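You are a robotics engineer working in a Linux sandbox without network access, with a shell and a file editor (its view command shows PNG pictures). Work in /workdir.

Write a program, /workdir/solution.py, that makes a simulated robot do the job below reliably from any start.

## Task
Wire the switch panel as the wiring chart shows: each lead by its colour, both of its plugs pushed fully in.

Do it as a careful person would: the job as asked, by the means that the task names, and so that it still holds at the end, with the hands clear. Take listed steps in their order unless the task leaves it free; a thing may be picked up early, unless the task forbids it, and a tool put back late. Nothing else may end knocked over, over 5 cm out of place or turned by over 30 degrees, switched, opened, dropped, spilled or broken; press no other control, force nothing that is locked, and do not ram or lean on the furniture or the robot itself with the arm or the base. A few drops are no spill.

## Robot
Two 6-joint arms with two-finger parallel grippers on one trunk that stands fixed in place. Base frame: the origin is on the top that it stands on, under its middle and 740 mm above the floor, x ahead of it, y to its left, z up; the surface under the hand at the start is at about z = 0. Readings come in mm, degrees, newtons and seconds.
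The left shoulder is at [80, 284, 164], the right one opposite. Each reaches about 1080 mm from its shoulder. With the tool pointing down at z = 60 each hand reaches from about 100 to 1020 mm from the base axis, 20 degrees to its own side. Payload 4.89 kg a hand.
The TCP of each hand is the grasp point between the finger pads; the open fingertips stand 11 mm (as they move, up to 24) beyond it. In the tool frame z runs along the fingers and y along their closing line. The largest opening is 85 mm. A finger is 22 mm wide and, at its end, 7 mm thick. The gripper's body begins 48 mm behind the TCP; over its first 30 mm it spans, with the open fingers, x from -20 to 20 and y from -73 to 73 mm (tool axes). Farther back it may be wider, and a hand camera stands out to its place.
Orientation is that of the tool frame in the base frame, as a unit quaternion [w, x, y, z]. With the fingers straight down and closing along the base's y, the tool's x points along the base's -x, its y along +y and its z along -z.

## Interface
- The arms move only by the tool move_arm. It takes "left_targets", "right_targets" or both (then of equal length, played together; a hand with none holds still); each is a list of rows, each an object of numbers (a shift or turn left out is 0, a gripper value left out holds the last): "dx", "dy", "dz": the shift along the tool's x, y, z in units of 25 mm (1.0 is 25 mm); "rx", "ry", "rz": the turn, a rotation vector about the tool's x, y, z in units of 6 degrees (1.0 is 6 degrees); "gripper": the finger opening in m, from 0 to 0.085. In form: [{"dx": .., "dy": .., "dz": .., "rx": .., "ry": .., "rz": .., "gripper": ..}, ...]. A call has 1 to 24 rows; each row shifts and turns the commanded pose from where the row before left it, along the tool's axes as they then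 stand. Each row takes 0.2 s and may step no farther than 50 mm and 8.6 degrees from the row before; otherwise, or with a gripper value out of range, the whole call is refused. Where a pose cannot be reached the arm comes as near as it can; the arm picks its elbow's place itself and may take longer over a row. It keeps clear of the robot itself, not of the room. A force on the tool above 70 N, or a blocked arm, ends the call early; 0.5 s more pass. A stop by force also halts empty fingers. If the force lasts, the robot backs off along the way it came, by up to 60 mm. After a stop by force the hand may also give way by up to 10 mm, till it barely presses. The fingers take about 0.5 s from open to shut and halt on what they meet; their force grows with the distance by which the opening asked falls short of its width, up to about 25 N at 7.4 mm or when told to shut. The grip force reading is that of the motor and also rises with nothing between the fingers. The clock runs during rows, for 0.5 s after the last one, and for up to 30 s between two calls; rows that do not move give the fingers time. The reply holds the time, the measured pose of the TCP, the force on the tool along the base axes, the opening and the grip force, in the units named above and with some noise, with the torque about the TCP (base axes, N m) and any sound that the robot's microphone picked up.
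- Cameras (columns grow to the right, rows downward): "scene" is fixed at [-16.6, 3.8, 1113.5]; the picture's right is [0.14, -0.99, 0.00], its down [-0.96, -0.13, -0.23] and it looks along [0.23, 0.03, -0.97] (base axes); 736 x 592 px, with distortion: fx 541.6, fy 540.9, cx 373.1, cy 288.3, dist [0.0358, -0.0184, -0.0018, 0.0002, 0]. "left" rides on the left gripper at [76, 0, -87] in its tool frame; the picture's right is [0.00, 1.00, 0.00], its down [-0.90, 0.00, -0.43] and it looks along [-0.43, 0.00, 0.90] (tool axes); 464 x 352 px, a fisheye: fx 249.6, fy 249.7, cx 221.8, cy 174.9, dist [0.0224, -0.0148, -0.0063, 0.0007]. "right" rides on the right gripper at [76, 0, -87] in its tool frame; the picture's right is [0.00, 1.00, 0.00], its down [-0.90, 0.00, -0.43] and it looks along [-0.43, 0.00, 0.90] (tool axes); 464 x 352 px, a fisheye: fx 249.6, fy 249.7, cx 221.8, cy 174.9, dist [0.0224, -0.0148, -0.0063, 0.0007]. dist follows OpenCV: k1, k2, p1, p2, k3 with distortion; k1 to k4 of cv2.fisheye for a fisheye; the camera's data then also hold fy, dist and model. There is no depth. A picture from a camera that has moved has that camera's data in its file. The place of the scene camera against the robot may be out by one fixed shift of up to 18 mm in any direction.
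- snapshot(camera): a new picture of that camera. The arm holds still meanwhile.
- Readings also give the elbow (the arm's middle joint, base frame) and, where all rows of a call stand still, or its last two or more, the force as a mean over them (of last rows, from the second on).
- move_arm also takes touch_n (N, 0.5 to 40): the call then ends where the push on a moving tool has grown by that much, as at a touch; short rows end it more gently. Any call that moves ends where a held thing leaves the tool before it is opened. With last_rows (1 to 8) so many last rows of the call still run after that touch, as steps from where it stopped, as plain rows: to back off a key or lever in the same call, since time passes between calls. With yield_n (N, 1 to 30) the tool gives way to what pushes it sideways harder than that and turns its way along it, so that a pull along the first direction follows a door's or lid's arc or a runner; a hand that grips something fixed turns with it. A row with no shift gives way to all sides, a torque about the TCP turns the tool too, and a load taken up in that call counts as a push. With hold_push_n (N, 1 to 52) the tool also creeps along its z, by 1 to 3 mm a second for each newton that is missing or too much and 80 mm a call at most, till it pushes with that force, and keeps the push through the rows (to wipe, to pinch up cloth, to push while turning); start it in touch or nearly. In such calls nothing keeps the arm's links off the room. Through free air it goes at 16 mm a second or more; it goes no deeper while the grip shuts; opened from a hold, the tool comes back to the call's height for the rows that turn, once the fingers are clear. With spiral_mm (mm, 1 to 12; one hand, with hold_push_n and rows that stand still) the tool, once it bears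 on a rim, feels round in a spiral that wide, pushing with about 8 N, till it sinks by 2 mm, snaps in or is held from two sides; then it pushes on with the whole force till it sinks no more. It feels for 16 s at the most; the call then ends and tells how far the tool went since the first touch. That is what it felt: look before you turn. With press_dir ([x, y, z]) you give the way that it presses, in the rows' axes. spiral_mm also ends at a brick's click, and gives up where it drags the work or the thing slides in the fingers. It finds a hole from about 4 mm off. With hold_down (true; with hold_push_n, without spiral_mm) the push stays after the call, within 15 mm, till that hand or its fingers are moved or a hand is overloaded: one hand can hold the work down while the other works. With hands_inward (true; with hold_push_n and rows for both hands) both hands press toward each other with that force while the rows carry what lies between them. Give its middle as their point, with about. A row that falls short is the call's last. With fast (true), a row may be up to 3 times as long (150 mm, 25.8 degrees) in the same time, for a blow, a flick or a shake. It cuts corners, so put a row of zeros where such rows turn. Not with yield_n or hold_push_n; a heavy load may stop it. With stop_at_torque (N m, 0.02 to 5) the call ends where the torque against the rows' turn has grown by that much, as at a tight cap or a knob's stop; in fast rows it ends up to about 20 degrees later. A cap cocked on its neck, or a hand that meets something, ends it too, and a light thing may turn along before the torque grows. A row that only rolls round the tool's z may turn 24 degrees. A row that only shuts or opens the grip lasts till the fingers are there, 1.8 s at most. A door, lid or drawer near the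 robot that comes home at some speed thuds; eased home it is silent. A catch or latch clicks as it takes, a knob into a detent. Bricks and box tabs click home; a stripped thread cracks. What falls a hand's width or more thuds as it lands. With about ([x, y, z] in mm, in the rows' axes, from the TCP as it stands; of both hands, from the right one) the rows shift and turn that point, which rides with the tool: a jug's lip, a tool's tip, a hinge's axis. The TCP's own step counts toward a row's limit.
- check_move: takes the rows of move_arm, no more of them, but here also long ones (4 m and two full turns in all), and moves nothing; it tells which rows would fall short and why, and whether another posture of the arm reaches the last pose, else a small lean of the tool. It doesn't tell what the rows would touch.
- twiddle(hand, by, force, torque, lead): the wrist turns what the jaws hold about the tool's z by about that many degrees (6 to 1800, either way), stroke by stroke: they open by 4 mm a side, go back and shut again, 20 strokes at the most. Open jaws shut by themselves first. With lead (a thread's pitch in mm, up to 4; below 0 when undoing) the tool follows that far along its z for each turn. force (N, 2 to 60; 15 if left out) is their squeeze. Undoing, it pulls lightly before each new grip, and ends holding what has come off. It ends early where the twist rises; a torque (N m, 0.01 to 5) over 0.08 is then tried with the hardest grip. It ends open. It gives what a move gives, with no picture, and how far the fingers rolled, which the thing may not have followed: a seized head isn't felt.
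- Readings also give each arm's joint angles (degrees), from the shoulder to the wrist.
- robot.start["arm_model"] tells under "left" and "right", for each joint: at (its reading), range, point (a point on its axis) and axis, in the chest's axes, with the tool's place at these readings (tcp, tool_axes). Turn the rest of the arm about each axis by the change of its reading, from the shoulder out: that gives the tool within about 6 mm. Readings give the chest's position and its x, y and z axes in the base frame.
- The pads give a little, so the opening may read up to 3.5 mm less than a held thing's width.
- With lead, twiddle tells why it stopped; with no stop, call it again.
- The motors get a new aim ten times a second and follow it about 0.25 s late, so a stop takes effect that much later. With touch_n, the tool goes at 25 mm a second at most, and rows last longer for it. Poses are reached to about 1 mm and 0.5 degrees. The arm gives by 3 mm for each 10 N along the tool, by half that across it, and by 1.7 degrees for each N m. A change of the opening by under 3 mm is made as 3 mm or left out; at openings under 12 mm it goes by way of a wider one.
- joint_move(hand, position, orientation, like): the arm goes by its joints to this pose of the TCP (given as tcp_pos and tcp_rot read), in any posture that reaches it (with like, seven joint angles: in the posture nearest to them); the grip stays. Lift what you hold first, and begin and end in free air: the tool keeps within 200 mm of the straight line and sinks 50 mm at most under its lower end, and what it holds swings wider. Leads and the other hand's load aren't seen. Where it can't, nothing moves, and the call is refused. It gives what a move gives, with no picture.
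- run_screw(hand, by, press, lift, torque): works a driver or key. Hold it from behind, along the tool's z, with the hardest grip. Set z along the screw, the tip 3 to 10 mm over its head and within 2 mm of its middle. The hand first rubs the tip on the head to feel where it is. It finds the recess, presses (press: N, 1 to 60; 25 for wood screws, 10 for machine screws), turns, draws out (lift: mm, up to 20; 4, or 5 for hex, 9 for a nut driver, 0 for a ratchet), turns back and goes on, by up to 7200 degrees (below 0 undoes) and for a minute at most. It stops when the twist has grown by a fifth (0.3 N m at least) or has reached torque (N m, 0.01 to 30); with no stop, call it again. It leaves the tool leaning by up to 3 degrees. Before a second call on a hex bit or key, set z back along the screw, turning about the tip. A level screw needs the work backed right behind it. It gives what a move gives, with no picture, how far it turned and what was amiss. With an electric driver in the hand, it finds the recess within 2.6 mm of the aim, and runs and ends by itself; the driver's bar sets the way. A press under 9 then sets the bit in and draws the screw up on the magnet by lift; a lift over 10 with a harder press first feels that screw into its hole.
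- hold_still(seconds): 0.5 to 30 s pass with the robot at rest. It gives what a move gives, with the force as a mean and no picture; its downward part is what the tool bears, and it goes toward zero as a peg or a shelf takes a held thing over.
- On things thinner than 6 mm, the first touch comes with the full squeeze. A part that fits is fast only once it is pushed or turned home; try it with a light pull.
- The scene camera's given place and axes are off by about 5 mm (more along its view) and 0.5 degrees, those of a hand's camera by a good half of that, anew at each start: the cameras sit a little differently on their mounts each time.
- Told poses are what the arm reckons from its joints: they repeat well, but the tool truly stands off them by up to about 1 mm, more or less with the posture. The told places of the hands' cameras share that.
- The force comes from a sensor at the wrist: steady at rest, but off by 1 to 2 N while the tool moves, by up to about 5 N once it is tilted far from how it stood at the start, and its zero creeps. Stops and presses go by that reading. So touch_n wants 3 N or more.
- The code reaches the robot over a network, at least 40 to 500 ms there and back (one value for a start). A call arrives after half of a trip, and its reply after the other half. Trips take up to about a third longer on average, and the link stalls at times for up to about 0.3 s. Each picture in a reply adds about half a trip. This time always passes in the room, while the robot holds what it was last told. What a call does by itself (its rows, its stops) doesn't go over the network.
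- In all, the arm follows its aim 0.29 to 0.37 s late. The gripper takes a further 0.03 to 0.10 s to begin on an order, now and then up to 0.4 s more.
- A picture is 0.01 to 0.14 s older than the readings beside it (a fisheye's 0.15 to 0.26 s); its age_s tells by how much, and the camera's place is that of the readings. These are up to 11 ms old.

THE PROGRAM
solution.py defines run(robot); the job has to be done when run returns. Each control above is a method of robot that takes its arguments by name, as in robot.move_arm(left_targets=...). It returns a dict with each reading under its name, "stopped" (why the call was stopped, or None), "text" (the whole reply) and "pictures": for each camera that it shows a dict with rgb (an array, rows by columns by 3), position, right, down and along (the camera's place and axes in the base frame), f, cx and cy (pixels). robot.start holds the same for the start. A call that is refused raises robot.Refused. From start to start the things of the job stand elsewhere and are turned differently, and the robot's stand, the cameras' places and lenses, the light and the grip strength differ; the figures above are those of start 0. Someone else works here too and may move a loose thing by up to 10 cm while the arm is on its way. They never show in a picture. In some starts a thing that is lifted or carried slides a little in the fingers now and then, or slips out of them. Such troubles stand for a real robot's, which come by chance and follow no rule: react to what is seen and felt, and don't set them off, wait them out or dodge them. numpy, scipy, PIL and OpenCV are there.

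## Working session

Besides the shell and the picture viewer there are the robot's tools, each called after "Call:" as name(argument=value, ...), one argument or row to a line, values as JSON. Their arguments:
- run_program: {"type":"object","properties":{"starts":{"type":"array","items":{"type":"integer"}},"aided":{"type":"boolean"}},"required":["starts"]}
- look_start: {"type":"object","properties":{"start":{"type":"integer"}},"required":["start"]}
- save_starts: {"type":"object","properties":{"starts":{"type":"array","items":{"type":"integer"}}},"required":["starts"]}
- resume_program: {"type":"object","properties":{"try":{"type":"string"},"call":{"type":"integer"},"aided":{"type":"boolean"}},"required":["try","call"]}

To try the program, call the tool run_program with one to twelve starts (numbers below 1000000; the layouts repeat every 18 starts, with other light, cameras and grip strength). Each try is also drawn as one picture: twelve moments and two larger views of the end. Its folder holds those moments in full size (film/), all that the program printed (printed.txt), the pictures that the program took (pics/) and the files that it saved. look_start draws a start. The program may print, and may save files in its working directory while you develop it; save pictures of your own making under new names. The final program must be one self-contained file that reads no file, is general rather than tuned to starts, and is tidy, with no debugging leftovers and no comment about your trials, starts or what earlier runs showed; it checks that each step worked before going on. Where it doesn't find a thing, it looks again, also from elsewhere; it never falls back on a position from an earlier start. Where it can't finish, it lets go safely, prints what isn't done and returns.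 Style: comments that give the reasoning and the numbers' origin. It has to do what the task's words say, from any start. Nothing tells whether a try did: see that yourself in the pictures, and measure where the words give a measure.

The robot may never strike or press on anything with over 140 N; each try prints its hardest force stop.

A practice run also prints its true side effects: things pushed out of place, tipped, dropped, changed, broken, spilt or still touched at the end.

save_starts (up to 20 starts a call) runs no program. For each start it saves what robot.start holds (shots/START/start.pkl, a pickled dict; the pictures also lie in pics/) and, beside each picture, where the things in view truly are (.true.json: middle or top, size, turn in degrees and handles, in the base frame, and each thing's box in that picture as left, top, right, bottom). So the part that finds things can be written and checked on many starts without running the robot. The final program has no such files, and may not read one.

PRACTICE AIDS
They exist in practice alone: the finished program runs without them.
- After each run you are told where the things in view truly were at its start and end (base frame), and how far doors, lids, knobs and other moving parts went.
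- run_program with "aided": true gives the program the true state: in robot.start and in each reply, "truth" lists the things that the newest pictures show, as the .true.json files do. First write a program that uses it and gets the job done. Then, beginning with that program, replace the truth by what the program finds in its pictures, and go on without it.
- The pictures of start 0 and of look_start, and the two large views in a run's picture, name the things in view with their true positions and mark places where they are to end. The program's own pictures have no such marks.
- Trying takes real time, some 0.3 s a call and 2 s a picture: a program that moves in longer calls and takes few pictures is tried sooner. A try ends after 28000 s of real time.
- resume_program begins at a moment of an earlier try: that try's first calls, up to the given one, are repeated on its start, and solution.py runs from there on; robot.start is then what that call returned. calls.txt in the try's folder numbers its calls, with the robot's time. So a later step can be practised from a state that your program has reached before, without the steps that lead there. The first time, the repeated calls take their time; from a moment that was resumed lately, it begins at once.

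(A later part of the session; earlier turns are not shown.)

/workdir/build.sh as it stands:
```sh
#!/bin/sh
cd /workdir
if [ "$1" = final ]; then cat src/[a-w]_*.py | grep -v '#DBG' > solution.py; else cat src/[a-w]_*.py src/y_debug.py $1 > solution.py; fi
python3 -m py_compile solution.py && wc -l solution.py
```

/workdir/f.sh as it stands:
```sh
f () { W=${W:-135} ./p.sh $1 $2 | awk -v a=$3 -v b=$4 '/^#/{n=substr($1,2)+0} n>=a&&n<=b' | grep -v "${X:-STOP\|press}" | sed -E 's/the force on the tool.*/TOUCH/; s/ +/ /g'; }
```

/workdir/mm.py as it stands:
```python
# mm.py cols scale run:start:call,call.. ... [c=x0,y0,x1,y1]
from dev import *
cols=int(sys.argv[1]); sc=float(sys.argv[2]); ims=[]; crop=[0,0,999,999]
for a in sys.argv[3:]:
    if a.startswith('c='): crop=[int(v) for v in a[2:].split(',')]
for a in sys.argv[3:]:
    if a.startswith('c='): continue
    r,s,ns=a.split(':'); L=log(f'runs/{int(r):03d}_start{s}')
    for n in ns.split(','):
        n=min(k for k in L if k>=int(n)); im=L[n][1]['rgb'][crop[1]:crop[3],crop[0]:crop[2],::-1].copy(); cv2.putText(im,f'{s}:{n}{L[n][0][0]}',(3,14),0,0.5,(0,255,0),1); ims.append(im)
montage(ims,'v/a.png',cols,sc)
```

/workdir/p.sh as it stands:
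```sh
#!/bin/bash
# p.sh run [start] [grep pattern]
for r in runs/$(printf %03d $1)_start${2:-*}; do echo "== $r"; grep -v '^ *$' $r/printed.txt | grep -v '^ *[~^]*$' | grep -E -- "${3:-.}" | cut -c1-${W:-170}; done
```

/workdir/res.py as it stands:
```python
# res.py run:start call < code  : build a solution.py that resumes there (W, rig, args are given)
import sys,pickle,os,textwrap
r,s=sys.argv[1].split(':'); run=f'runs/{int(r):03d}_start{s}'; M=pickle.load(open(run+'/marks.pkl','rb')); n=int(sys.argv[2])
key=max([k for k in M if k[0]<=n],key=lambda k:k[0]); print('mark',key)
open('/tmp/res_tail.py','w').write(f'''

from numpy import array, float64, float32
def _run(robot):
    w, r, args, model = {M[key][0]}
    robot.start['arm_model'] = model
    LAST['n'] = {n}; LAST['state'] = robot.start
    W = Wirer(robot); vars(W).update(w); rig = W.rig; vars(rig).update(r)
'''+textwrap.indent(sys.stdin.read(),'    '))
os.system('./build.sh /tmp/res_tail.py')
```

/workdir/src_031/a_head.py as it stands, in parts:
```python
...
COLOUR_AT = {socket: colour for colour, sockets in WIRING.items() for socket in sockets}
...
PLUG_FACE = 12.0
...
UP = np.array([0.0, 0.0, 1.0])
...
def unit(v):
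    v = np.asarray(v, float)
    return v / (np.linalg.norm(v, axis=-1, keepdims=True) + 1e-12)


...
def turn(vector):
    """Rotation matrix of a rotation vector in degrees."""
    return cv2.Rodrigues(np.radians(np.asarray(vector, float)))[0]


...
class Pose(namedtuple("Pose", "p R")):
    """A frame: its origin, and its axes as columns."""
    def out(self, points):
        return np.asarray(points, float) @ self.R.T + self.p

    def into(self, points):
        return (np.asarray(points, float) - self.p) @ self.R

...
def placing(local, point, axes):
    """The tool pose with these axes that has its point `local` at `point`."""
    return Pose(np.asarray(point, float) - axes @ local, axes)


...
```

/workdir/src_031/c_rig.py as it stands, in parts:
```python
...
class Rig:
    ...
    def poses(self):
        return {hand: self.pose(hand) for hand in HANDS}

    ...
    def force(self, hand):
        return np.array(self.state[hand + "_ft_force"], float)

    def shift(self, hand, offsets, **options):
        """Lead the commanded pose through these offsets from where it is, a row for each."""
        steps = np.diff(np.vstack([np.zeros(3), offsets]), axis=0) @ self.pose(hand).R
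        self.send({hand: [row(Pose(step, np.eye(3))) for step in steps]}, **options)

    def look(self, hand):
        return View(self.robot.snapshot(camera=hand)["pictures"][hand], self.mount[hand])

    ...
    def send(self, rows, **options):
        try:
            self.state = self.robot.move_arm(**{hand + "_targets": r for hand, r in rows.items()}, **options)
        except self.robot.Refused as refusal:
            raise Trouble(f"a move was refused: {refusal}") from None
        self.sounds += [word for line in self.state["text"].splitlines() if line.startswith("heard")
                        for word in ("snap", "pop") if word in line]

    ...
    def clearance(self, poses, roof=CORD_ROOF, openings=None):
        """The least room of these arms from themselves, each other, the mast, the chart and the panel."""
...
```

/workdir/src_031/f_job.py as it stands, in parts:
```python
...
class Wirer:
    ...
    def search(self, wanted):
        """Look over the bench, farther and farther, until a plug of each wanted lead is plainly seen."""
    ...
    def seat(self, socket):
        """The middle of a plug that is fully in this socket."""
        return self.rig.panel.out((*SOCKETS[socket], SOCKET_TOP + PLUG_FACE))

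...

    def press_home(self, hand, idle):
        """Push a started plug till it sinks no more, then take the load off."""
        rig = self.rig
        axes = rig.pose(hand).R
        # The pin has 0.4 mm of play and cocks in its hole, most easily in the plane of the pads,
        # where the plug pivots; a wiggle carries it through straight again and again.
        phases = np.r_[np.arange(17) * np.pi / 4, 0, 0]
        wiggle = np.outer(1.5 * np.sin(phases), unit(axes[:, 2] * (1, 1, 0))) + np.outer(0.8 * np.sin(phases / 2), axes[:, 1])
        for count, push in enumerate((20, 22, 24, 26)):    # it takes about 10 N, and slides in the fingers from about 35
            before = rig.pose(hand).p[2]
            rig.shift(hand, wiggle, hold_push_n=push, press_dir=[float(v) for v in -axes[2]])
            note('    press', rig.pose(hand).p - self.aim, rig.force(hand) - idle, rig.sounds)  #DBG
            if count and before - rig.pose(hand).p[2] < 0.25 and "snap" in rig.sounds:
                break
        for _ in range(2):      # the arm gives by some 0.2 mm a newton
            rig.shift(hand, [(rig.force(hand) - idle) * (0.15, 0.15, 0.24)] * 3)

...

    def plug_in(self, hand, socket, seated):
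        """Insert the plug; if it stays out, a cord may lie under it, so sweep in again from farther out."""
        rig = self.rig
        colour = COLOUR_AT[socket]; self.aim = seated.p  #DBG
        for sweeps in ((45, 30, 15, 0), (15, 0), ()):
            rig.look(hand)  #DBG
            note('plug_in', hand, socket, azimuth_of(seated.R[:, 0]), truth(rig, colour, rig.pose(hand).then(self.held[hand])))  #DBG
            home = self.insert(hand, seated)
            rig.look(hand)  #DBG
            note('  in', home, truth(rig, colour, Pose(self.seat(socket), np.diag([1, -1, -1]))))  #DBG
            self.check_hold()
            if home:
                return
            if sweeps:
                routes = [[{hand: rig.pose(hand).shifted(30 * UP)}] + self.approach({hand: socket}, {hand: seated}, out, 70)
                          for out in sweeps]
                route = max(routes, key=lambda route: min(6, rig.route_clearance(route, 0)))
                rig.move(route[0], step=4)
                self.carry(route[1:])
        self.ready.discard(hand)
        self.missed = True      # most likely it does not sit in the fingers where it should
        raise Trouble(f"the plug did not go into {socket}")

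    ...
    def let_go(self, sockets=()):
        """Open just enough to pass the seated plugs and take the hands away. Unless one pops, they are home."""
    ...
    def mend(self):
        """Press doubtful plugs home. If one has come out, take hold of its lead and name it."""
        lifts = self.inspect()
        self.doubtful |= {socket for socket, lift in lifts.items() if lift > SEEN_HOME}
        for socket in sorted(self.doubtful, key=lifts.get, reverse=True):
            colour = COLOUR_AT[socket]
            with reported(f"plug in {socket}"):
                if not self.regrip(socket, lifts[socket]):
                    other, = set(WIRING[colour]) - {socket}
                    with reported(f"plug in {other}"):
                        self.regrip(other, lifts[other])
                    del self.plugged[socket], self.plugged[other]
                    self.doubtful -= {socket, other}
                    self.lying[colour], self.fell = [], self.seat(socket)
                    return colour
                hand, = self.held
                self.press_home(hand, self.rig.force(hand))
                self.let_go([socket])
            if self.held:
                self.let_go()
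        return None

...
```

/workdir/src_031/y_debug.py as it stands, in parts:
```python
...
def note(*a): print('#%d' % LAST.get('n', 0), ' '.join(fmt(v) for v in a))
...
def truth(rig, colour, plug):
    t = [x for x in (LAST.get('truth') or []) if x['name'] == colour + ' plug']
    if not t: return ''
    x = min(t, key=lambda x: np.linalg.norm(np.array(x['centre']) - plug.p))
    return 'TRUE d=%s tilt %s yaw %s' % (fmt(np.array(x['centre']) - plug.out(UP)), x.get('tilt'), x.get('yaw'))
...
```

Call:
resume_program(
  try="032_start47",
  call=86,
  aided=true,
)

```text
start 47: the program ran to its end; ended at 230 s after 22 calls; force stops 0; side effects: sp red a is still touched; sp red b is still touched; picture: runs/033_start47/film.png
truly, at the start (base frame, mm): brown lead middle [205.0, 440.0, 3.0]; brown plug middle [232.0, 359.0, 6.0], turned -54.0 degrees; brown plug middle [269.0, 383.0, 6.0], turned -62.0 degrees; red lead middle [103.0, -249.0, 3.0]; red plug middle [107.0, -163.0, 6.0], turned -107.0 degrees; red plug middle [149.0, -177.0, 6.0], turned -105.0 degrees; blue lead middle [286.0, 359.0, 3.0]; blue plug middle [307.0, 276.0, 6.0], turned -59.0 degrees; blue plug middle [345.0, 297.0, 6.0], turned -64.0 degrees; orange lead middle [238.0, -227.0, 3.0]; orange plug middle [260.0, -144.0, 6.0], turned -125.0 degrees; orange plug middle [298.0, -166.0, 6.0], turned -121.0 degrees; yellow lead middle [476.0, 358.0, 3.0]; yellow plug middle [442.0, 279.0, 6.0], turned -99.0 degrees; yellow plug middle [486.0, 273.0, 6.0], turned -104.0 degrees; purple lead middle [439.0, -280.0, 3.0]
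truly, at the end (base frame, mm): brown lead middle [205.0, 440.0, 3.0]; brown plug middle [232.0, 359.0, 6.0], turned -54.0 degrees; brown plug middle [269.0, 383.0, 6.0], turned -62.0 degrees; red lead middle [301.0, 120.0, 54.0]; red plug middle [340.0, 89.0, 45.0], turned -92.0 degrees; red plug middle [263.0, 93.0, 41.0], turned -1.0 degrees; blue lead middle [286.0, 359.0, 3.0]; blue plug middle [307.0, 276.0, 6.0], turned -59.0 degrees; blue plug middle [345.0, 297.0, 6.0], turned -64.0 degrees; orange lead middle [238.0, -227.0, 3.0]; orange plug middle [260.0, -144.0, 6.0], turned -125.0 degrees; orange plug middle [298.0, -166.0, 6.0], turned -121.0 degrees; yellow lead middle [476.0, 358.0, 3.0]; yellow plug middle [442.0, 279.0, 6.0], turned -99.0 degrees; yellow plug middle [486.0, 273.0, 6.0], turned -104.0 degrees; purple lead middle [439.0, -280.0, 3.0]
```

```bash
cd /workdir && ./p.sh 33
```

```text
== runs/033_start47
#87 before TRUE d=[1.4 -0.5 -1.4] tilt 5 yaw -92.0
#89     start [0.1 -0.2 15.4] [-5.2 -3.5 26.6]
#90       STOP stopped in row 3 (right hand): it sank and bears again, or is held from two sides; the commanded pose is now t
#90     spiral [-3.6 -0.8 9.8] [0.4 0.2 2.3]
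#91 started TRUE d=[-2.0 0.3 8.0] tilt 7 yaw -92.0
#93   step [-3.3 -0.6 9.5] [-3.8 -2.1 9.3] (-0.25 0.25 0.10) TRUE d=[-2.0 0.3 8.0] tilt 6 yaw -92.0
#95   step [-3.2 -0.6 9.5] [-4.2 -2.4 9.9] (-0.27 0.28 0.10) TRUE d=[-2.0 0.3 8.0] tilt 6 yaw -92.0
#97   step [-3.3 -0.6 9.3] [-6.7 0.1 7.3] (-0.17 0.35 0.10) TRUE d=[-2.0 0.3 8.0] tilt 6 yaw -92.0
#99   step [-3.1 -0.5 9.1] [-9.0 -1.1 7.6] (-0.15 0.48 0.08) TRUE d=[-2.0 0.3 7.0] tilt 6 yaw -92.0
#101   step [-3.0 -0.5 8.9] [-11.3 -1.3 7.8] (-0.25 0.55 0.12) TRUE d=[-2.0 0.3 7.0] tilt 6 yaw -92.0
#102     press [-2.4 -0.5 7.7] [-11.6 -2.7 18.3] ()
#103     press [-2.3 -0.5 7.2] [-12.2 -3.2 21.2] ()
#104     press [-1.8 -0.6 6.8] [-12.9 -3.5 23.8] ()
#105     press [-1.5 -0.4 5.4] [-13.5 -4.0 26.7] ()
#107 False
#108 TRUE d=[-1.0 0.3 4.0] tilt 3 yaw -92.0
end at 229.2 
```

```bash
cd /workdir && python3 - <<'EOF'
s=open('src/f_job.py').read()
a=s.index('    def press_home(self, hand, idle):'); b=s.index('    def plug_in(self, hand, socket, seated):')
new='''    def straighten(self, hand, socket):
        """Turn the hand about the socket's mouth, in the plane of the pads, till its grip stands over the hole."""
        rig = self.rig
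        pose = rig.pose(hand)
        mouth = pose.into(self.seat(socket) - PLUG_FACE * UP)
        lever = unit(self.held[hand].out(-PLUG_FACE * UP) - mouth)
        angle = np.clip(np.degrees(np.cross(lever, pose.R[2])[1]), -6, 6)
        turned = placing(mouth, pose.out(mouth), pose.R @ turn([0, angle, 0]))
        note('    straighten', angle, rig.clearance({**rig.poses(), hand: turned}, 0))  #DBG
        if rig.clearance({**rig.poses(), hand: turned}, 0) > 0:
            rig.send({hand: [{"ry": float(angle) / 6 / 8}] * 8}, about=[float(v) for v in mouth])

    def press_home(self, hand, socket, idle):
        """Push a started plug till it sinks no more, then take the load off."""
        rig = self.rig
        phases = np.r_[np.arange(17) * np.pi / 4, 0, 0]
        for count, push in enumerate((20, 22, 24, 26, 26, 26)):    # it takes about 10 N, and slides in the fingers from about 35
            before = rig.pose(hand).p[2]
            # The pin has 0.4 mm of play and jams when it is cocked by 3 degrees, mostly because the
            # plug has pivoted between the pads. A wiggle carries it through straight again and again.
            if count in (1, 2) and "snap" not in rig.sounds:
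                self.straighten(hand, socket)
            axes = rig.pose(hand).R
            wiggle = np.outer(1.5 * np.sin(phases), unit(axes[:, 2] * (1, 1, 0))) + np.outer(0.8 * np.sin(phases / 2), axes[:, 1])
            rig.shift(hand, wiggle, hold_push_n=push, press_dir=[float(v) for v in -axes[2]])
            note('    press', rig.pose(hand).p - self.aim, rig.force(hand) - idle, rig.sounds)  #DBG
            if count > (0 if "snap" in rig.sounds else 2) and before - rig.pose(hand).p[2] < 0.25:
                break
        for _ in range(2):      # the arm gives by some 0.2 mm a newton
            rig.shift(hand, [(rig.force(hand) - idle) * (0.15, 0.15, 0.24)] * 3)

    def insert(self, hand, socket, seated):
        """Push the held plug in from above its socket. Says whether it snapped home and stayed."""
        rig = self.rig
        idle = rig.force(hand)
        rig.sounds.clear()
        above = seated.p + 15 * UP - rig.pose(hand).p       # the pin's tip is then 3 mm over the socket
        rig.shift(hand, np.outer((0.4, 0.7, 1, 1), above), touch_n=8)
        if not rig.state["stopped"]:
            rig.shift(hand, np.outer(np.linspace(1, 8, 6), -UP))
        note('    start', rig.pose(hand).p - seated.p, rig.force(hand) - idle)  #DBG
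        if rig.state["stopped"] or (rig.force(hand) - idle)[2] > 12:    # a pin in its hole meets 5 N here, one on the rim 18
            rig.shift(hand, np.zeros((3, 3)), hold_push_n=14, spiral_mm=5, press_dir=[float(v) for v in -seated.R[2]])
            note('    spiral', rig.pose(hand).p - seated.p, rig.force(hand) - idle)  #DBG
        self.press_home(hand, socket, idle)
        return rig.sounds[-1:] == ["snap"]

'''
s=s[:a]+new+s[b:]
s=s.replace('home = self.insert(hand, seated)','home = self.insert(hand, socket, seated)').replace('self.press_home(hand, self.rig.force(hand))','self.press_home(hand, socket, self.rig.force(hand))')
open('src/f_job.py','w').write(s)
EOF
cat > jam.txt <<'EOF'
hand, socket, seated = args; colour = COLOUR_AT[socket]; W.aim = seated.p
T = lambda: truth(rig, colour, Pose(W.seat(socket), np.diag([1, -1, -1])))
st = Wirer.straighten
def spy(self, hand, socket):
    rig.look(hand); note('started', T()); st(self, hand, socket); rig.look(hand); note('turned', rig.force(hand), T())
Wirer.straighten = spy
W.plug_in(*args); W.let_go()
EOF
python3 res.py 32:47 86 < jam.txt
```

```text
1644 solution.py
mark (86, 'plug_in')
```

Call:
resume_program(
  try="032_start47",
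  call=86,
  aided=true,
)

```text
start 47: the program ran to its end; ended at 229 s after 19 calls; force stops 0; side effects: none; picture: runs/034_start47/film.png
truly, at the start (base frame, mm): brown lead middle [205.0, 440.0, 3.0]; brown plug middle [232.0, 359.0, 6.0], turned -54.0 degrees; brown plug middle [269.0, 383.0, 6.0], turned -62.0 degrees; red lead middle [103.0, -249.0, 3.0]; red plug middle [107.0, -163.0, 6.0], turned -107.0 degrees; red plug middle [149.0, -177.0, 6.0], turned -105.0 degrees; blue lead middle [286.0, 359.0, 3.0]; blue plug middle [307.0, 276.0, 6.0], turned -59.0 degrees; blue plug middle [345.0, 297.0, 6.0], turned -64.0 degrees; orange lead middle [238.0, -227.0, 3.0]; orange plug middle [260.0, -144.0, 6.0], turned -125.0 degrees; orange plug middle [298.0, -166.0, 6.0], turned -121.0 degrees; yellow lead middle [476.0, 358.0, 3.0]; yellow plug middle [442.0, 279.0, 6.0], turned -99.0 degrees; yellow plug middle [486.0, 273.0, 6.0], turned -104.0 degrees; purple lead middle [439.0, -280.0, 3.0]
truly, at the end (base frame, mm): brown lead middle [205.0, 440.0, 3.0]; brown plug middle [232.0, 359.0, 6.0], turned -54.0 degrees; brown plug middle [269.0, 383.0, 6.0], turned -62.0 degrees; red lead middle [301.0, 120.0, 52.0]; red plug middle [341.0, 89.0, 41.0], turned -93.0 degrees; red plug middle [263.0, 93.0, 41.0], turned -1.0 degrees; blue lead middle [286.0, 359.0, 3.0]; blue plug middle [307.0, 276.0, 6.0], turned -59.0 degrees; blue plug middle [345.0, 297.0, 6.0], turned -64.0 degrees; orange lead middle [238.0, -227.0, 3.0]; orange plug middle [260.0, -144.0, 6.0], turned -125.0 degrees; orange plug middle [298.0, -166.0, 6.0], turned -121.0 degrees; yellow lead middle [476.0, 358.0, 3.0]; yellow plug middle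 [442.0, 279.0, 6.0], turned -99.0 degrees; yellow plug middle [486.0, 273.0, 6.0], turned -104.0 degrees; purple lead middle [439.0, -280.0, 3.0]
```

```bash
cd /workdir && ./p.sh 34; python3 res.py 32:47 566 < jam.txt
```

```text
== runs/034_start47
#87 plug_in right BOARD L -1.61 TRUE d=[1.2 -0.6 -1.4] tilt 5 yaw -92.0
#89     start [0.0 0.1 15.6] [-5.3 -3.5 26.5]
#90       STOP stopped in row 3 (right hand): it sank and bears again, or is held from two sides; the commanded pose is now t
#90     spiral [-4.2 -0.2 10.0] [0.6 0.0 2.7]
#91     press [-3.8 -0.2 9.7] [-3.7 -3.0 18.1] ()
#92 started TRUE d=[-2.0 0.3 8.0] tilt 7 yaw -93.0
#92     straighten -6.00 38.87
#94 turned [-0.9 -0.5 10.9] TRUE d=[0.0 0.3 6.0] tilt 1 yaw -93.0
#95     press [0.6 -0.2 1.3] [-0.8 -1.9 20.7] (snap)
#96     press [0.7 -0.1 1.2] [-1.4 -2.3 23.4] (snap)
#99   in True TRUE d=[0.04 0.26 0.00] tilt 1 yaw -93.0
end at 228.2 
1644 solution.py
mark (566, 'plug_in')
```

Call:
resume_program(
  try="032_start47",
  call=566,
  aided=true,
)

```text
start 47: the program ran to its end; ended at 1288 s after 16 calls; force stops 1, the hardest at 100 N; side effects: sp blue lead is still touched; picture: runs/035_start47/film.png
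truly, at the start (base frame, mm): brown lead middle [205.0, 440.0, 3.0]; brown plug middle [232.0, 359.0, 6.0], turned -54.0 degrees; brown plug middle [269.0, 383.0, 6.0], turned -62.0 degrees; red lead middle [103.0, -249.0, 3.0]; red plug middle [107.0, -163.0, 6.0], turned -107.0 degrees; red plug middle [149.0, -177.0, 6.0], turned -105.0 degrees; blue lead middle [286.0, 359.0, 3.0]; blue plug middle [307.0, 276.0, 6.0], turned -59.0 degrees; blue plug middle [345.0, 297.0, 6.0], turned -64.0 degrees; orange lead middle [238.0, -227.0, 3.0]; orange plug middle [260.0, -144.0, 6.0], turned -125.0 degrees; orange plug middle [298.0, -166.0, 6.0], turned -121.0 degrees; yellow lead middle [476.0, 358.0, 3.0]; yellow plug middle [442.0, 279.0, 6.0], turned -99.0 degrees; yellow plug middle [486.0, 273.0, 6.0], turned -104.0 degrees; purple lead middle [439.0, -280.0, 3.0]
truly, at the end (base frame, mm): brown lead middle [297.0, 419.0, 17.0]; brown plug middle [318.0, 335.0, 8.0], turned -164.0 degrees; red lead middle [291.0, 98.0, 41.0]; red plug middle [341.0, 89.0, 41.0], turned -106.0 degrees; red plug middle [217.0, 100.0, 13.0], turned -1.0 degrees; blue lead middle [343.0, -26.0, 39.0]; blue plug middle [365.0, -21.0, 37.0], turned -86.0 degrees; blue plug middle [360.0, -91.0, 18.0], turned -2.0 degrees; orange lead middle [238.0, -227.0, 3.0]; orange plug middle [260.0, -144.0, 6.0], turned -125.0 degrees; orange plug middle [298.0, -166.0, 6.0], turned -121.0 degrees; yellow lead middle [446.0, 235.0, 21.0]; yellow plug middle [489.0, 290.0, 10.0], turned 116.0 degrees; yellow plug middle [403.0, 312.0, 6.0], turned -160.0 degrees; purple lead middle [439.0, -280.0, 3.0]; purple plug middle [395.0, -206.0, 6.0], turned -136.0 degrees
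```

```bash
cd /workdir; ./p.sh 35; python3 res.py 32:50 323 < jam.txt
```

```text
== runs/035_start47
#567 plug_in right MOTOR A -64.12 TRUE d=[162.3 364.6 -14.9] tilt 90 yaw -160.0
#569     start [0.0 -0.2 7.6] [-0.40 -0.20 0.00]
#570     press [-0.1 0.6 -3.5] [-6.7 0.9 19.3] ()
#571 started TRUE d=[90.4 356.2 -35.0] tilt 90 yaw -160.0
#571     straighten -2.01 18.41
#573 turned [-8.3 0.2 19.6] TRUE d=[90.4 356.2 -35.0] tilt 90 yaw -160.0
#574     press [0.6 -0.2 -3.7] [-6.3 1.4 19.5] ()
#575 started TRUE d=[90.4 356.2 -35.0] tilt 90 yaw -160.0
#575     straighten 0.18 18.41
#577 turned [-8.5 0.5 19.3] TRUE d=[90.4 356.2 -35.0] tilt 90 yaw -160.0
#578     press [0.7 -0.2 -3.7] [-7.8 0.9 25.8] ()
#579     press [0.7 -0.2 -3.7] [-7.9 1.0 25.8] ()
#582   in False TRUE d=[90.4 356.2 -35.0] tilt 90 yaw -160.0
Traceback (most recent call last):
  File "solution.py", line 1595, in run
    try: _run(Spy(robot))
  File "solution.py", line 1644, in _run
    W.plug_in(*args); W.let_go()
  File "solution.py", line 1589, in g
    return f(self, *a, **k)
  File "solution.py", line 1349, in plug_in
    self.check_hold()
  File "solution.py", line 989, in check_hold
    raise Trouble("a plug slipped out of the fingers")
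<run_path>.Trouble: a plug slipped out of the fingers
end at 1287.6 
1644 solution.py
mark (323, 'plug_in')
```

Call:
resume_program(
  try="032_start50",
  call=323,
  aided=true,
)

```text
start 50: the program ran to its end; ended at 738 s after 19 calls; force stops 0; side effects: none; picture: runs/036_start50/film.png
truly, at the start (base frame, mm): brown lead middle [147.0, 150.0, 3.0]; brown plug middle [80.0, 96.0, 6.0], turned -124.0 degrees; brown plug middle [116.0, 70.0, 6.0], turned -132.0 degrees; red lead middle [119.0, -267.0, 3.0]; red plug middle [110.0, -182.0, 6.0], turned -99.0 degrees; red plug middle [154.0, -189.0, 6.0], turned -97.0 degrees; blue lead middle [285.0, 302.0, 3.0]; blue plug middle [289.0, 217.0, 6.0], turned -71.0 degrees; blue plug middle [331.0, 230.0, 6.0], turned -75.0 degrees; orange lead middle [274.0, -346.0, 3.0]; orange plug middle [297.0, -263.0, 6.0], turned -126.0 degrees; orange plug middle [335.0, -286.0, 6.0], turned -122.0 degrees; yellow lead middle [396.0, 265.0, 3.0]; yellow plug middle [371.0, 183.0, 6.0], turned -93.0 degrees; yellow plug middle [415.0, 181.0, 6.0], turned -97.0 degrees; purple lead middle [518.0, -310.0, 3.0]
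truly, at the end (base frame, mm): brown lead middle [147.0, 150.0, 3.0]; brown plug middle [80.0, 96.0, 6.0], turned -124.0 degrees; brown plug middle [116.0, 70.0, 6.0], turned -132.0 degrees; red lead middle [302.0, 15.0, 53.0]; red plug middle [341.0, -11.0, 41.0], turned -91.0 degrees; red plug middle [263.0, -7.0, 41.0], turned -32.0 degrees; blue lead middle [308.0, -4.0, 79.0]; blue plug middle [341.0, -87.0, 41.0], turned -45.0 degrees; blue plug middle [341.0, 82.0, 41.0], turned 89.0 degrees; orange lead middle [288.0, -18.0, 79.0]; orange plug middle [341.0, -49.0, 41.0], turned -174.0 degrees; orange plug middle [263.0, -67.0, 41.0], turned 6.0 degrees; yellow lead middle [396.0, 265.0, 3.0]; yellow plug middle [371.0, 183.0, 6.0], turned -93.0 degrees; yellow plug middle [415.0, 181.0, 6.0], turned -97.0 degrees; purple lead middle [367.0, -59.0, 92.0]
```

```bash
cd /workdir; ./p.sh 36; . ./f.sh; n=$(grep -n -m1 'purple lead' runs/032_start38/printed.txt | cut -d: -f1); sed -n "$((n-9)),$((n+26))p" runs/032_start38/printed.txt | sed -E 's/ +/ /g' | cut -c1-120
```

```text
== runs/036_start50
#324 plug_in right MOTOR B -88.28 
#326     start [0.7 -0.2 13.2] [-4.3 0.4 20.2]
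#327       STOP stopped in row 3 (right hand): it sank and bears again, or is held from two sides; the commanded pose is now t
#327     spiral [-1.4 2.0 5.0] [0.1 1.1 2.2]
#328     press [-1.2 1.3 3.6] [-3.1 0.2 19.9] ()
#329 started 
#329     straighten -2.87 41.33
#331 turned [-0.2 -1.4 16.5] 
#332     press [-0.92 -0.35 -0.81] [-2.5 0.2 18.1] (snap)
#333     press [-0.92 -0.35 -0.91] [-3.0 0.2 21.6] (snap)
#336   in True 
end at 737.2 
#250 press [-1.5 -0.2 2.1] [-6.5 -5.8 27.6] (snap)
#253 in True 
#261 pick purple ((25.00 right [417.3 -250.1 6.0] 0 (0 0 0) 66.00)) ((0.98 0.00) (0.97 0.00))
#267 width 12.00
#268 station (42.82 [400.0 -319.7 140.0])
#280 catch left ([5.0 -2.5 10.0] [-0.10 0.01 -0.99])
#280 fit [6.5 -3.3 9.7] [-0.03 -0.06 -1.00] 10.84 [0.08 0.03 0.04] 
#283 fit [6.5 -3.3 9.7] [-0.03 -0.07 -1.00] 9.30 [0.08 0.04 0.03 0.02] 
#285 fit [6.4 -3.3 10.0] [-0.02 -0.05 -1.00] 16.56 [0.08 0.03 0.09 0.05 0.25] 
purple lead: the plug was not caught by its faces
#288 station (45.14 [400.0 -319.7 140.0])
#297 catch left ([5.0 -5.0 10.0] [0.06 0.09 -0.99])
#297 fit [4.2 -6.4 9.0] [-0.02 -0.06 -1.00] 42.47 [0.04 0.05 0.06] 
#300 fit [4.4 -6.1 8.8] [-0.03 -0.08 -1.00] 37.17 [0.05 0.03 0.07 0.04] 
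#302 fit [4.5 -5.9 8.6] [-0.03 -0.08 -1.00] 34.77 [0.05 0.05 0.08 0.04 0.04] 
#305 width 12.00 [4.2 0.5 19.2] 
#305 hand_over (72.72)
#318 catch right ([-5.0 7.5 5.0] [-0.04 0.09 -0.99])
#318 fit [-5.0 7.4 3.1] [0.01 0.11 -0.99] 78.19 [0.15 0.00 0.09] 
#321 fit [-5.0 7.5 3.2] [-0.01 0.11 -0.99] 77.75 [0.15 0.01 0.09 0.06] 
#323 fit [-4.9 7.5 3.1] [-0.01 0.11 -0.99] 81.85 [0.15 0.01 0.10 0.05 0.22] 
purple lead: the plug was not caught by its faces
#326 station (74.40 [400.0 -284.7 140.0])
#336 pick purple ((30.43 right [375.0 -285.5 6.0] 0 (0 0 0) 66.00)) ((0.96 0.00) (0.95 0.00))
#342 width 12.00
#343 station (46.00 [400.0 -319.7 140.0])
#355 catch left ([10.0 2.5 10.0] [0.64 0.21 -0.74])
#355 fit [13.0 2.4 5.4] [0.58 0.12 -0.81] 39.79 [0.05 0.04 0.02] 
#358 fit [13.9 4.0 6.5] [0.59 0.13 -0.79] 22.65 [0.07 0.08 0.07 0.09] 
#360 fit [14.2 4.2 6.7] [0.59 0.13 -0.80] 18.39 [0.09 0.09 0.08 0.08 0.07] 
#363 width 12.00 [4.6 0.3 19.4] 
#363 hand_over (62.74)
#376 catch right ([22.5 17.5 5.0] [-0.07 -0.08 -0.99])
#376 fit [22.2 18.2 3.2] [0.01 0.05 -1.00] 73.65 [0.21 0.06 0.08] 
#379 fit [22.3 18.3 3.0] [0.02 0.07 -1.00] 75.45 [0.20 0.06 0.09 0.06] 
#381 fit [22.0 17.9 3.6] [0.03 0.07 -1.00] 67.30 [0.20 0.11 0.08 0.11 0.25] 
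```

```bash
cd /workdir && grep -B1 -h 'not caught' runs/032_start{38,42,47}/printed.txt | grep fit | sed -E 's/ +/ /g' | cut -c1-120; n=$(grep -B1 -h 'not caught' runs/032_start42/printed.txt | grep fit | sed -E 's/#([0-9]+).*/\1/'); python3 mm.py 4 1.6 32:38:283,285,302,321,323,379,381 32:42:$n 32:47:185,187,202,204 c=110,100,340,350
```

```text
#285 fit [6.4 -3.3 10.0] [-0.02 -0.05 -1.00] 16.56 [0.08 0.03 0.09 0.05 0.25] 
#323 fit [-4.9 7.5 3.1] [-0.01 0.11 -0.99] 81.85 [0.15 0.01 0.10 0.05 0.22] 
#381 fit [22.0 17.9 3.6] [0.03 0.07 -1.00] 67.30 [0.20 0.11 0.08 0.11 0.25] 
#128 fit [9.4 -3.5 42.3] [0.01 0.02 -1.00] 22.74 [0.10 0.06 0.04 0.05 0.54] 
#150 fit [13.0 14.4 9.1] [0.60 0.14 -0.79] 76.99 [0.11 0.14 0.08 0.15 0.30] 
#187 fit [-28.8 -11.4 24.3] [-0.53 0.19 -0.83] 25.30 [0.11 0.09 0.10 0.06 0.43] 
#204 fit [-21.2 -23.0 24.3] [-0.57 -0.11 -0.81] 68.99 [0.15 0.07 0.07 0.05 0.88] 
```

View /workdir/v/a.png

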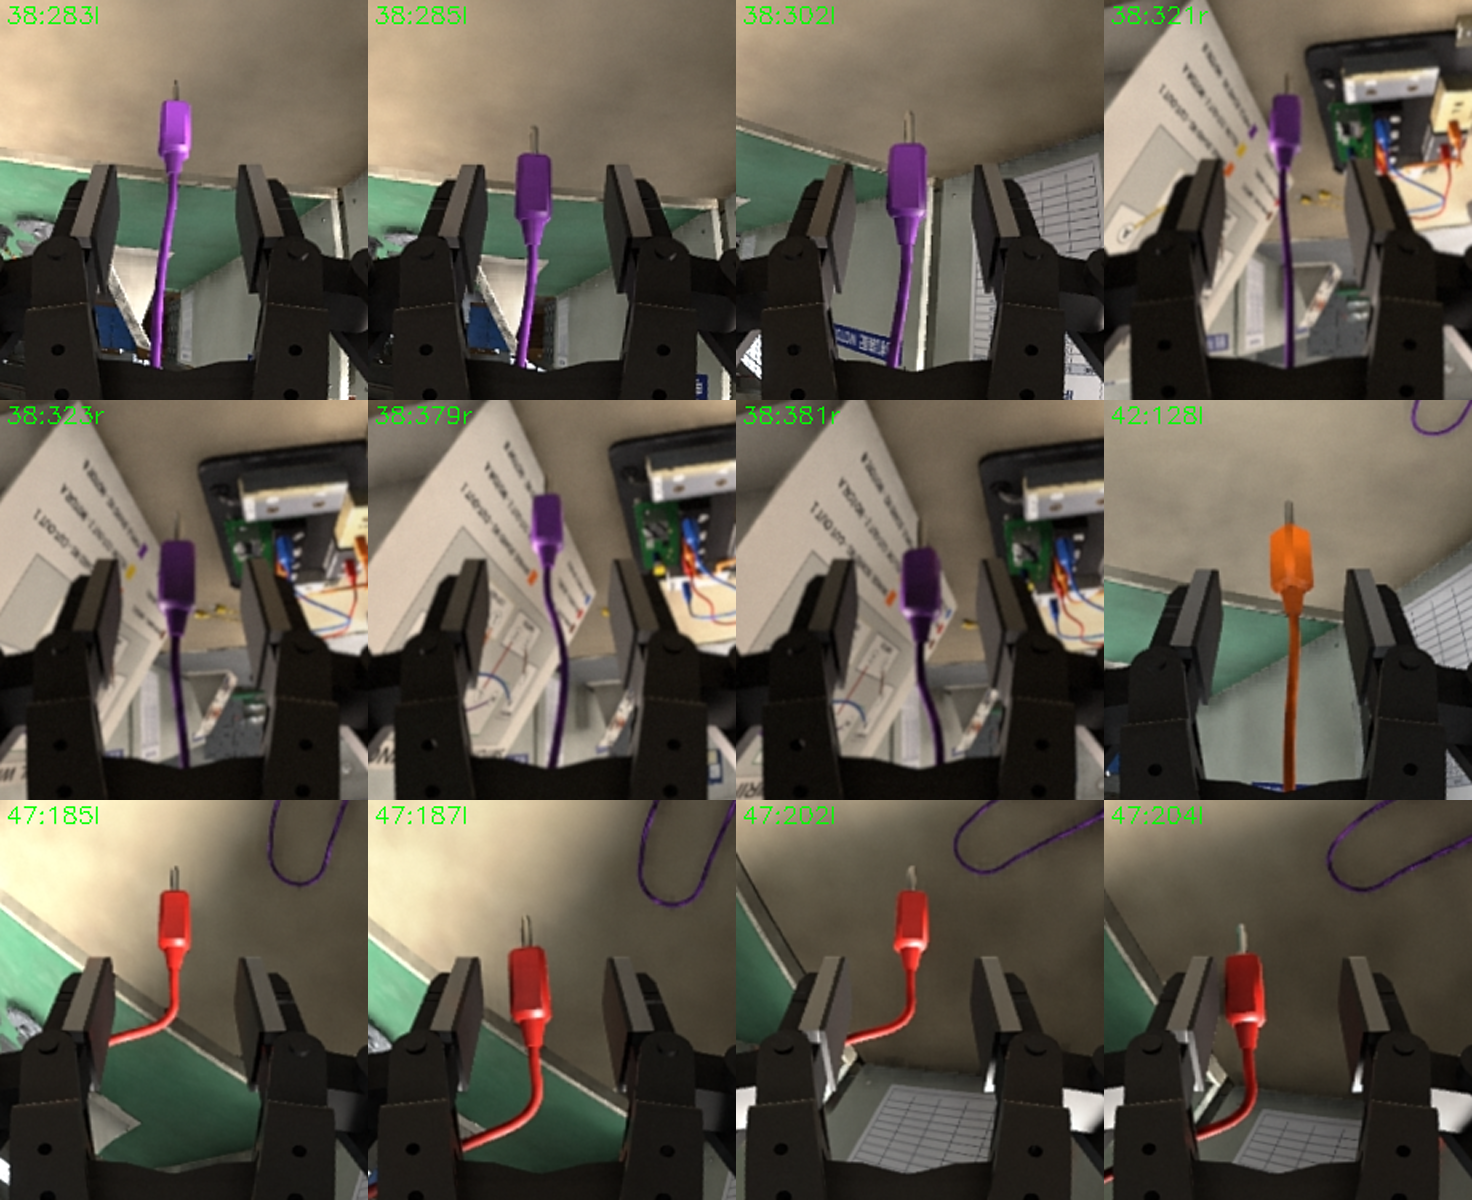

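```bash
cd /workdir && cat > t30.py <<'EOF'
import re,glob,numpy as np
rows=[];N=0
for f in sorted(glob.glob('runs/02[1-9]_*/printed.txt')+glob.glob('runs/03[0-2]_*/printed.txt')):
    L=open(f).read().splitlines()
    for i,l in enumerate(L):
        m=re.search(r'fit .*\] [\d.]+ \[((?:[\d.]+ ){4}[\d.]+)\]',l)
        if m:
            b=np.array(m.group(1).split(),float); N+=1
            if b[-1]-np.median(b)>0.06:
                nxt=[x for x in L[i+1:i+3] if 'width' in x or 'lead:' in x]
                rows.append((round(b[-1]-np.median(b),2),f.split('/')[1],l.split()[0],b[-1],re.sub(r'.*TRUE','',l)[:32] if 'TRUE' in l else '',re.sub(r' +',' ',re.sub(r'\[.*?\] TRUE','',nxt[0]))[:60] if nxt else ''))
print(N)
for r in sorted(rows): print(*r)
EOF
python3 t30.py
```

```text
268
0.06 024_start21 #284 0.14  #287 width 12.00 [4.3 -0.5 19.9] 
0.06 024_start21 #460 0.1  d=[0.4 -0.0 -1.2] tilt 4 yaw 81 #463 width 12.00 d=[0.4 -0.0 -1.2] tilt 3 yaw 71.0
0.06 024_start26 #441 0.14  d=[-0.25 -0.18 -0.38] tilt 3 ya #444 width 12.00 d=[-0.25 -0.18 -0.38] tilt 3 yaw -80.0
0.06 031_start26 #559 0.14  d=[-0.03 0.99 0.38] tilt 22 yaw #562 width 12.00 d=[0.97 0.99 -0.62] tilt 22 yaw 55.0
0.06 032_start41 #384 0.14  #387 width 11.90 [4.5 -0.8 19.3] 
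0.06 032_start43 #177 0.14  #180 width 12.00 [4.5 0.4 19.7] 
0.07 024_start21 #49 0.13  d=[-0.88 0.11 -0.39] tilt 3 yaw #52 width 12.00 d=[-0.9 0.1 -1.4] tilt 4 yaw -70.0
0.07 024_start27 #383 0.09  d=[-0.89 -0.85 0.12] tilt 4 yaw #386 width 12.10 d=[0.11 -0.85 0.12] tilt 4 yaw 100.0
0.07 024_start35 #364 0.15  d=[0.49 0.20 -0.49] tilt 3 yaw  #367 width 12.00 d=[-0.51 0.20 -0.49] tilt 3 yaw -69.0
0.07 024_start35 #585 0.13  d=[-0.30 0.24 -0.18] tilt 20 ya #588 width 12.00 d=[-0.3 0.2 -1.2] tilt 20 yaw 61.0
0.07 032_start38 #457 0.18  #460 width 12.00 [4.6 0.3 19.0] 
0.07 032_start47 #708 0.09  #711 width 12.00 [4.7 0.2 20.2] 
0.09 032_start47 #729 0.12  #732 width 12.40 [4.8 -0.2 19.8] 
0.1 024_start35 #473 0.11  d=[11.1 -19.3 4.5] tilt 2 yaw 3 yellow lead: the plug was not caught by its faces
0.1 024_start35 #531 0.17  d=[-5.2 7.9 -4.5] tilt 2 yaw -1 yellow lead: the plug was not caught by its faces
0.11 024_start35 #548 0.19  d=[6.8 3.5 -3.2] tilt 3 yaw -13 yellow lead: the plug was not caught by its faces
0.12 032_start38 #323 0.22  purple lead: the plug was not caught by its faces
0.14 032_start38 #381 0.25  purple lead: the plug was not caught by its faces
0.16 032_start47 #150 0.3  red lead: the plug was not caught by its faces
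0.17 032_start38 #285 0.25  purple lead: the plug was not caught by its faces
0.18 024_start27 #231 0.28  d=[0.8 -2.0 -0.9] tilt 16 yaw 1 blue lead: the plug was not caught by its faces
0.19 024_start27 #248 0.24  d=[0.1 -0.1 -1.1] tilt 16 yaw 1 blue lead: the plug was not caught by its faces
0.33 032_start47 #187 0.43  red lead: the plug was not caught by its faces
0.48 032_start42 #128 0.54  orange lead: the plug was not caught by its faces
0.81 032_start47 #204 0.88  red lead: the plug was not caught by its faces
```

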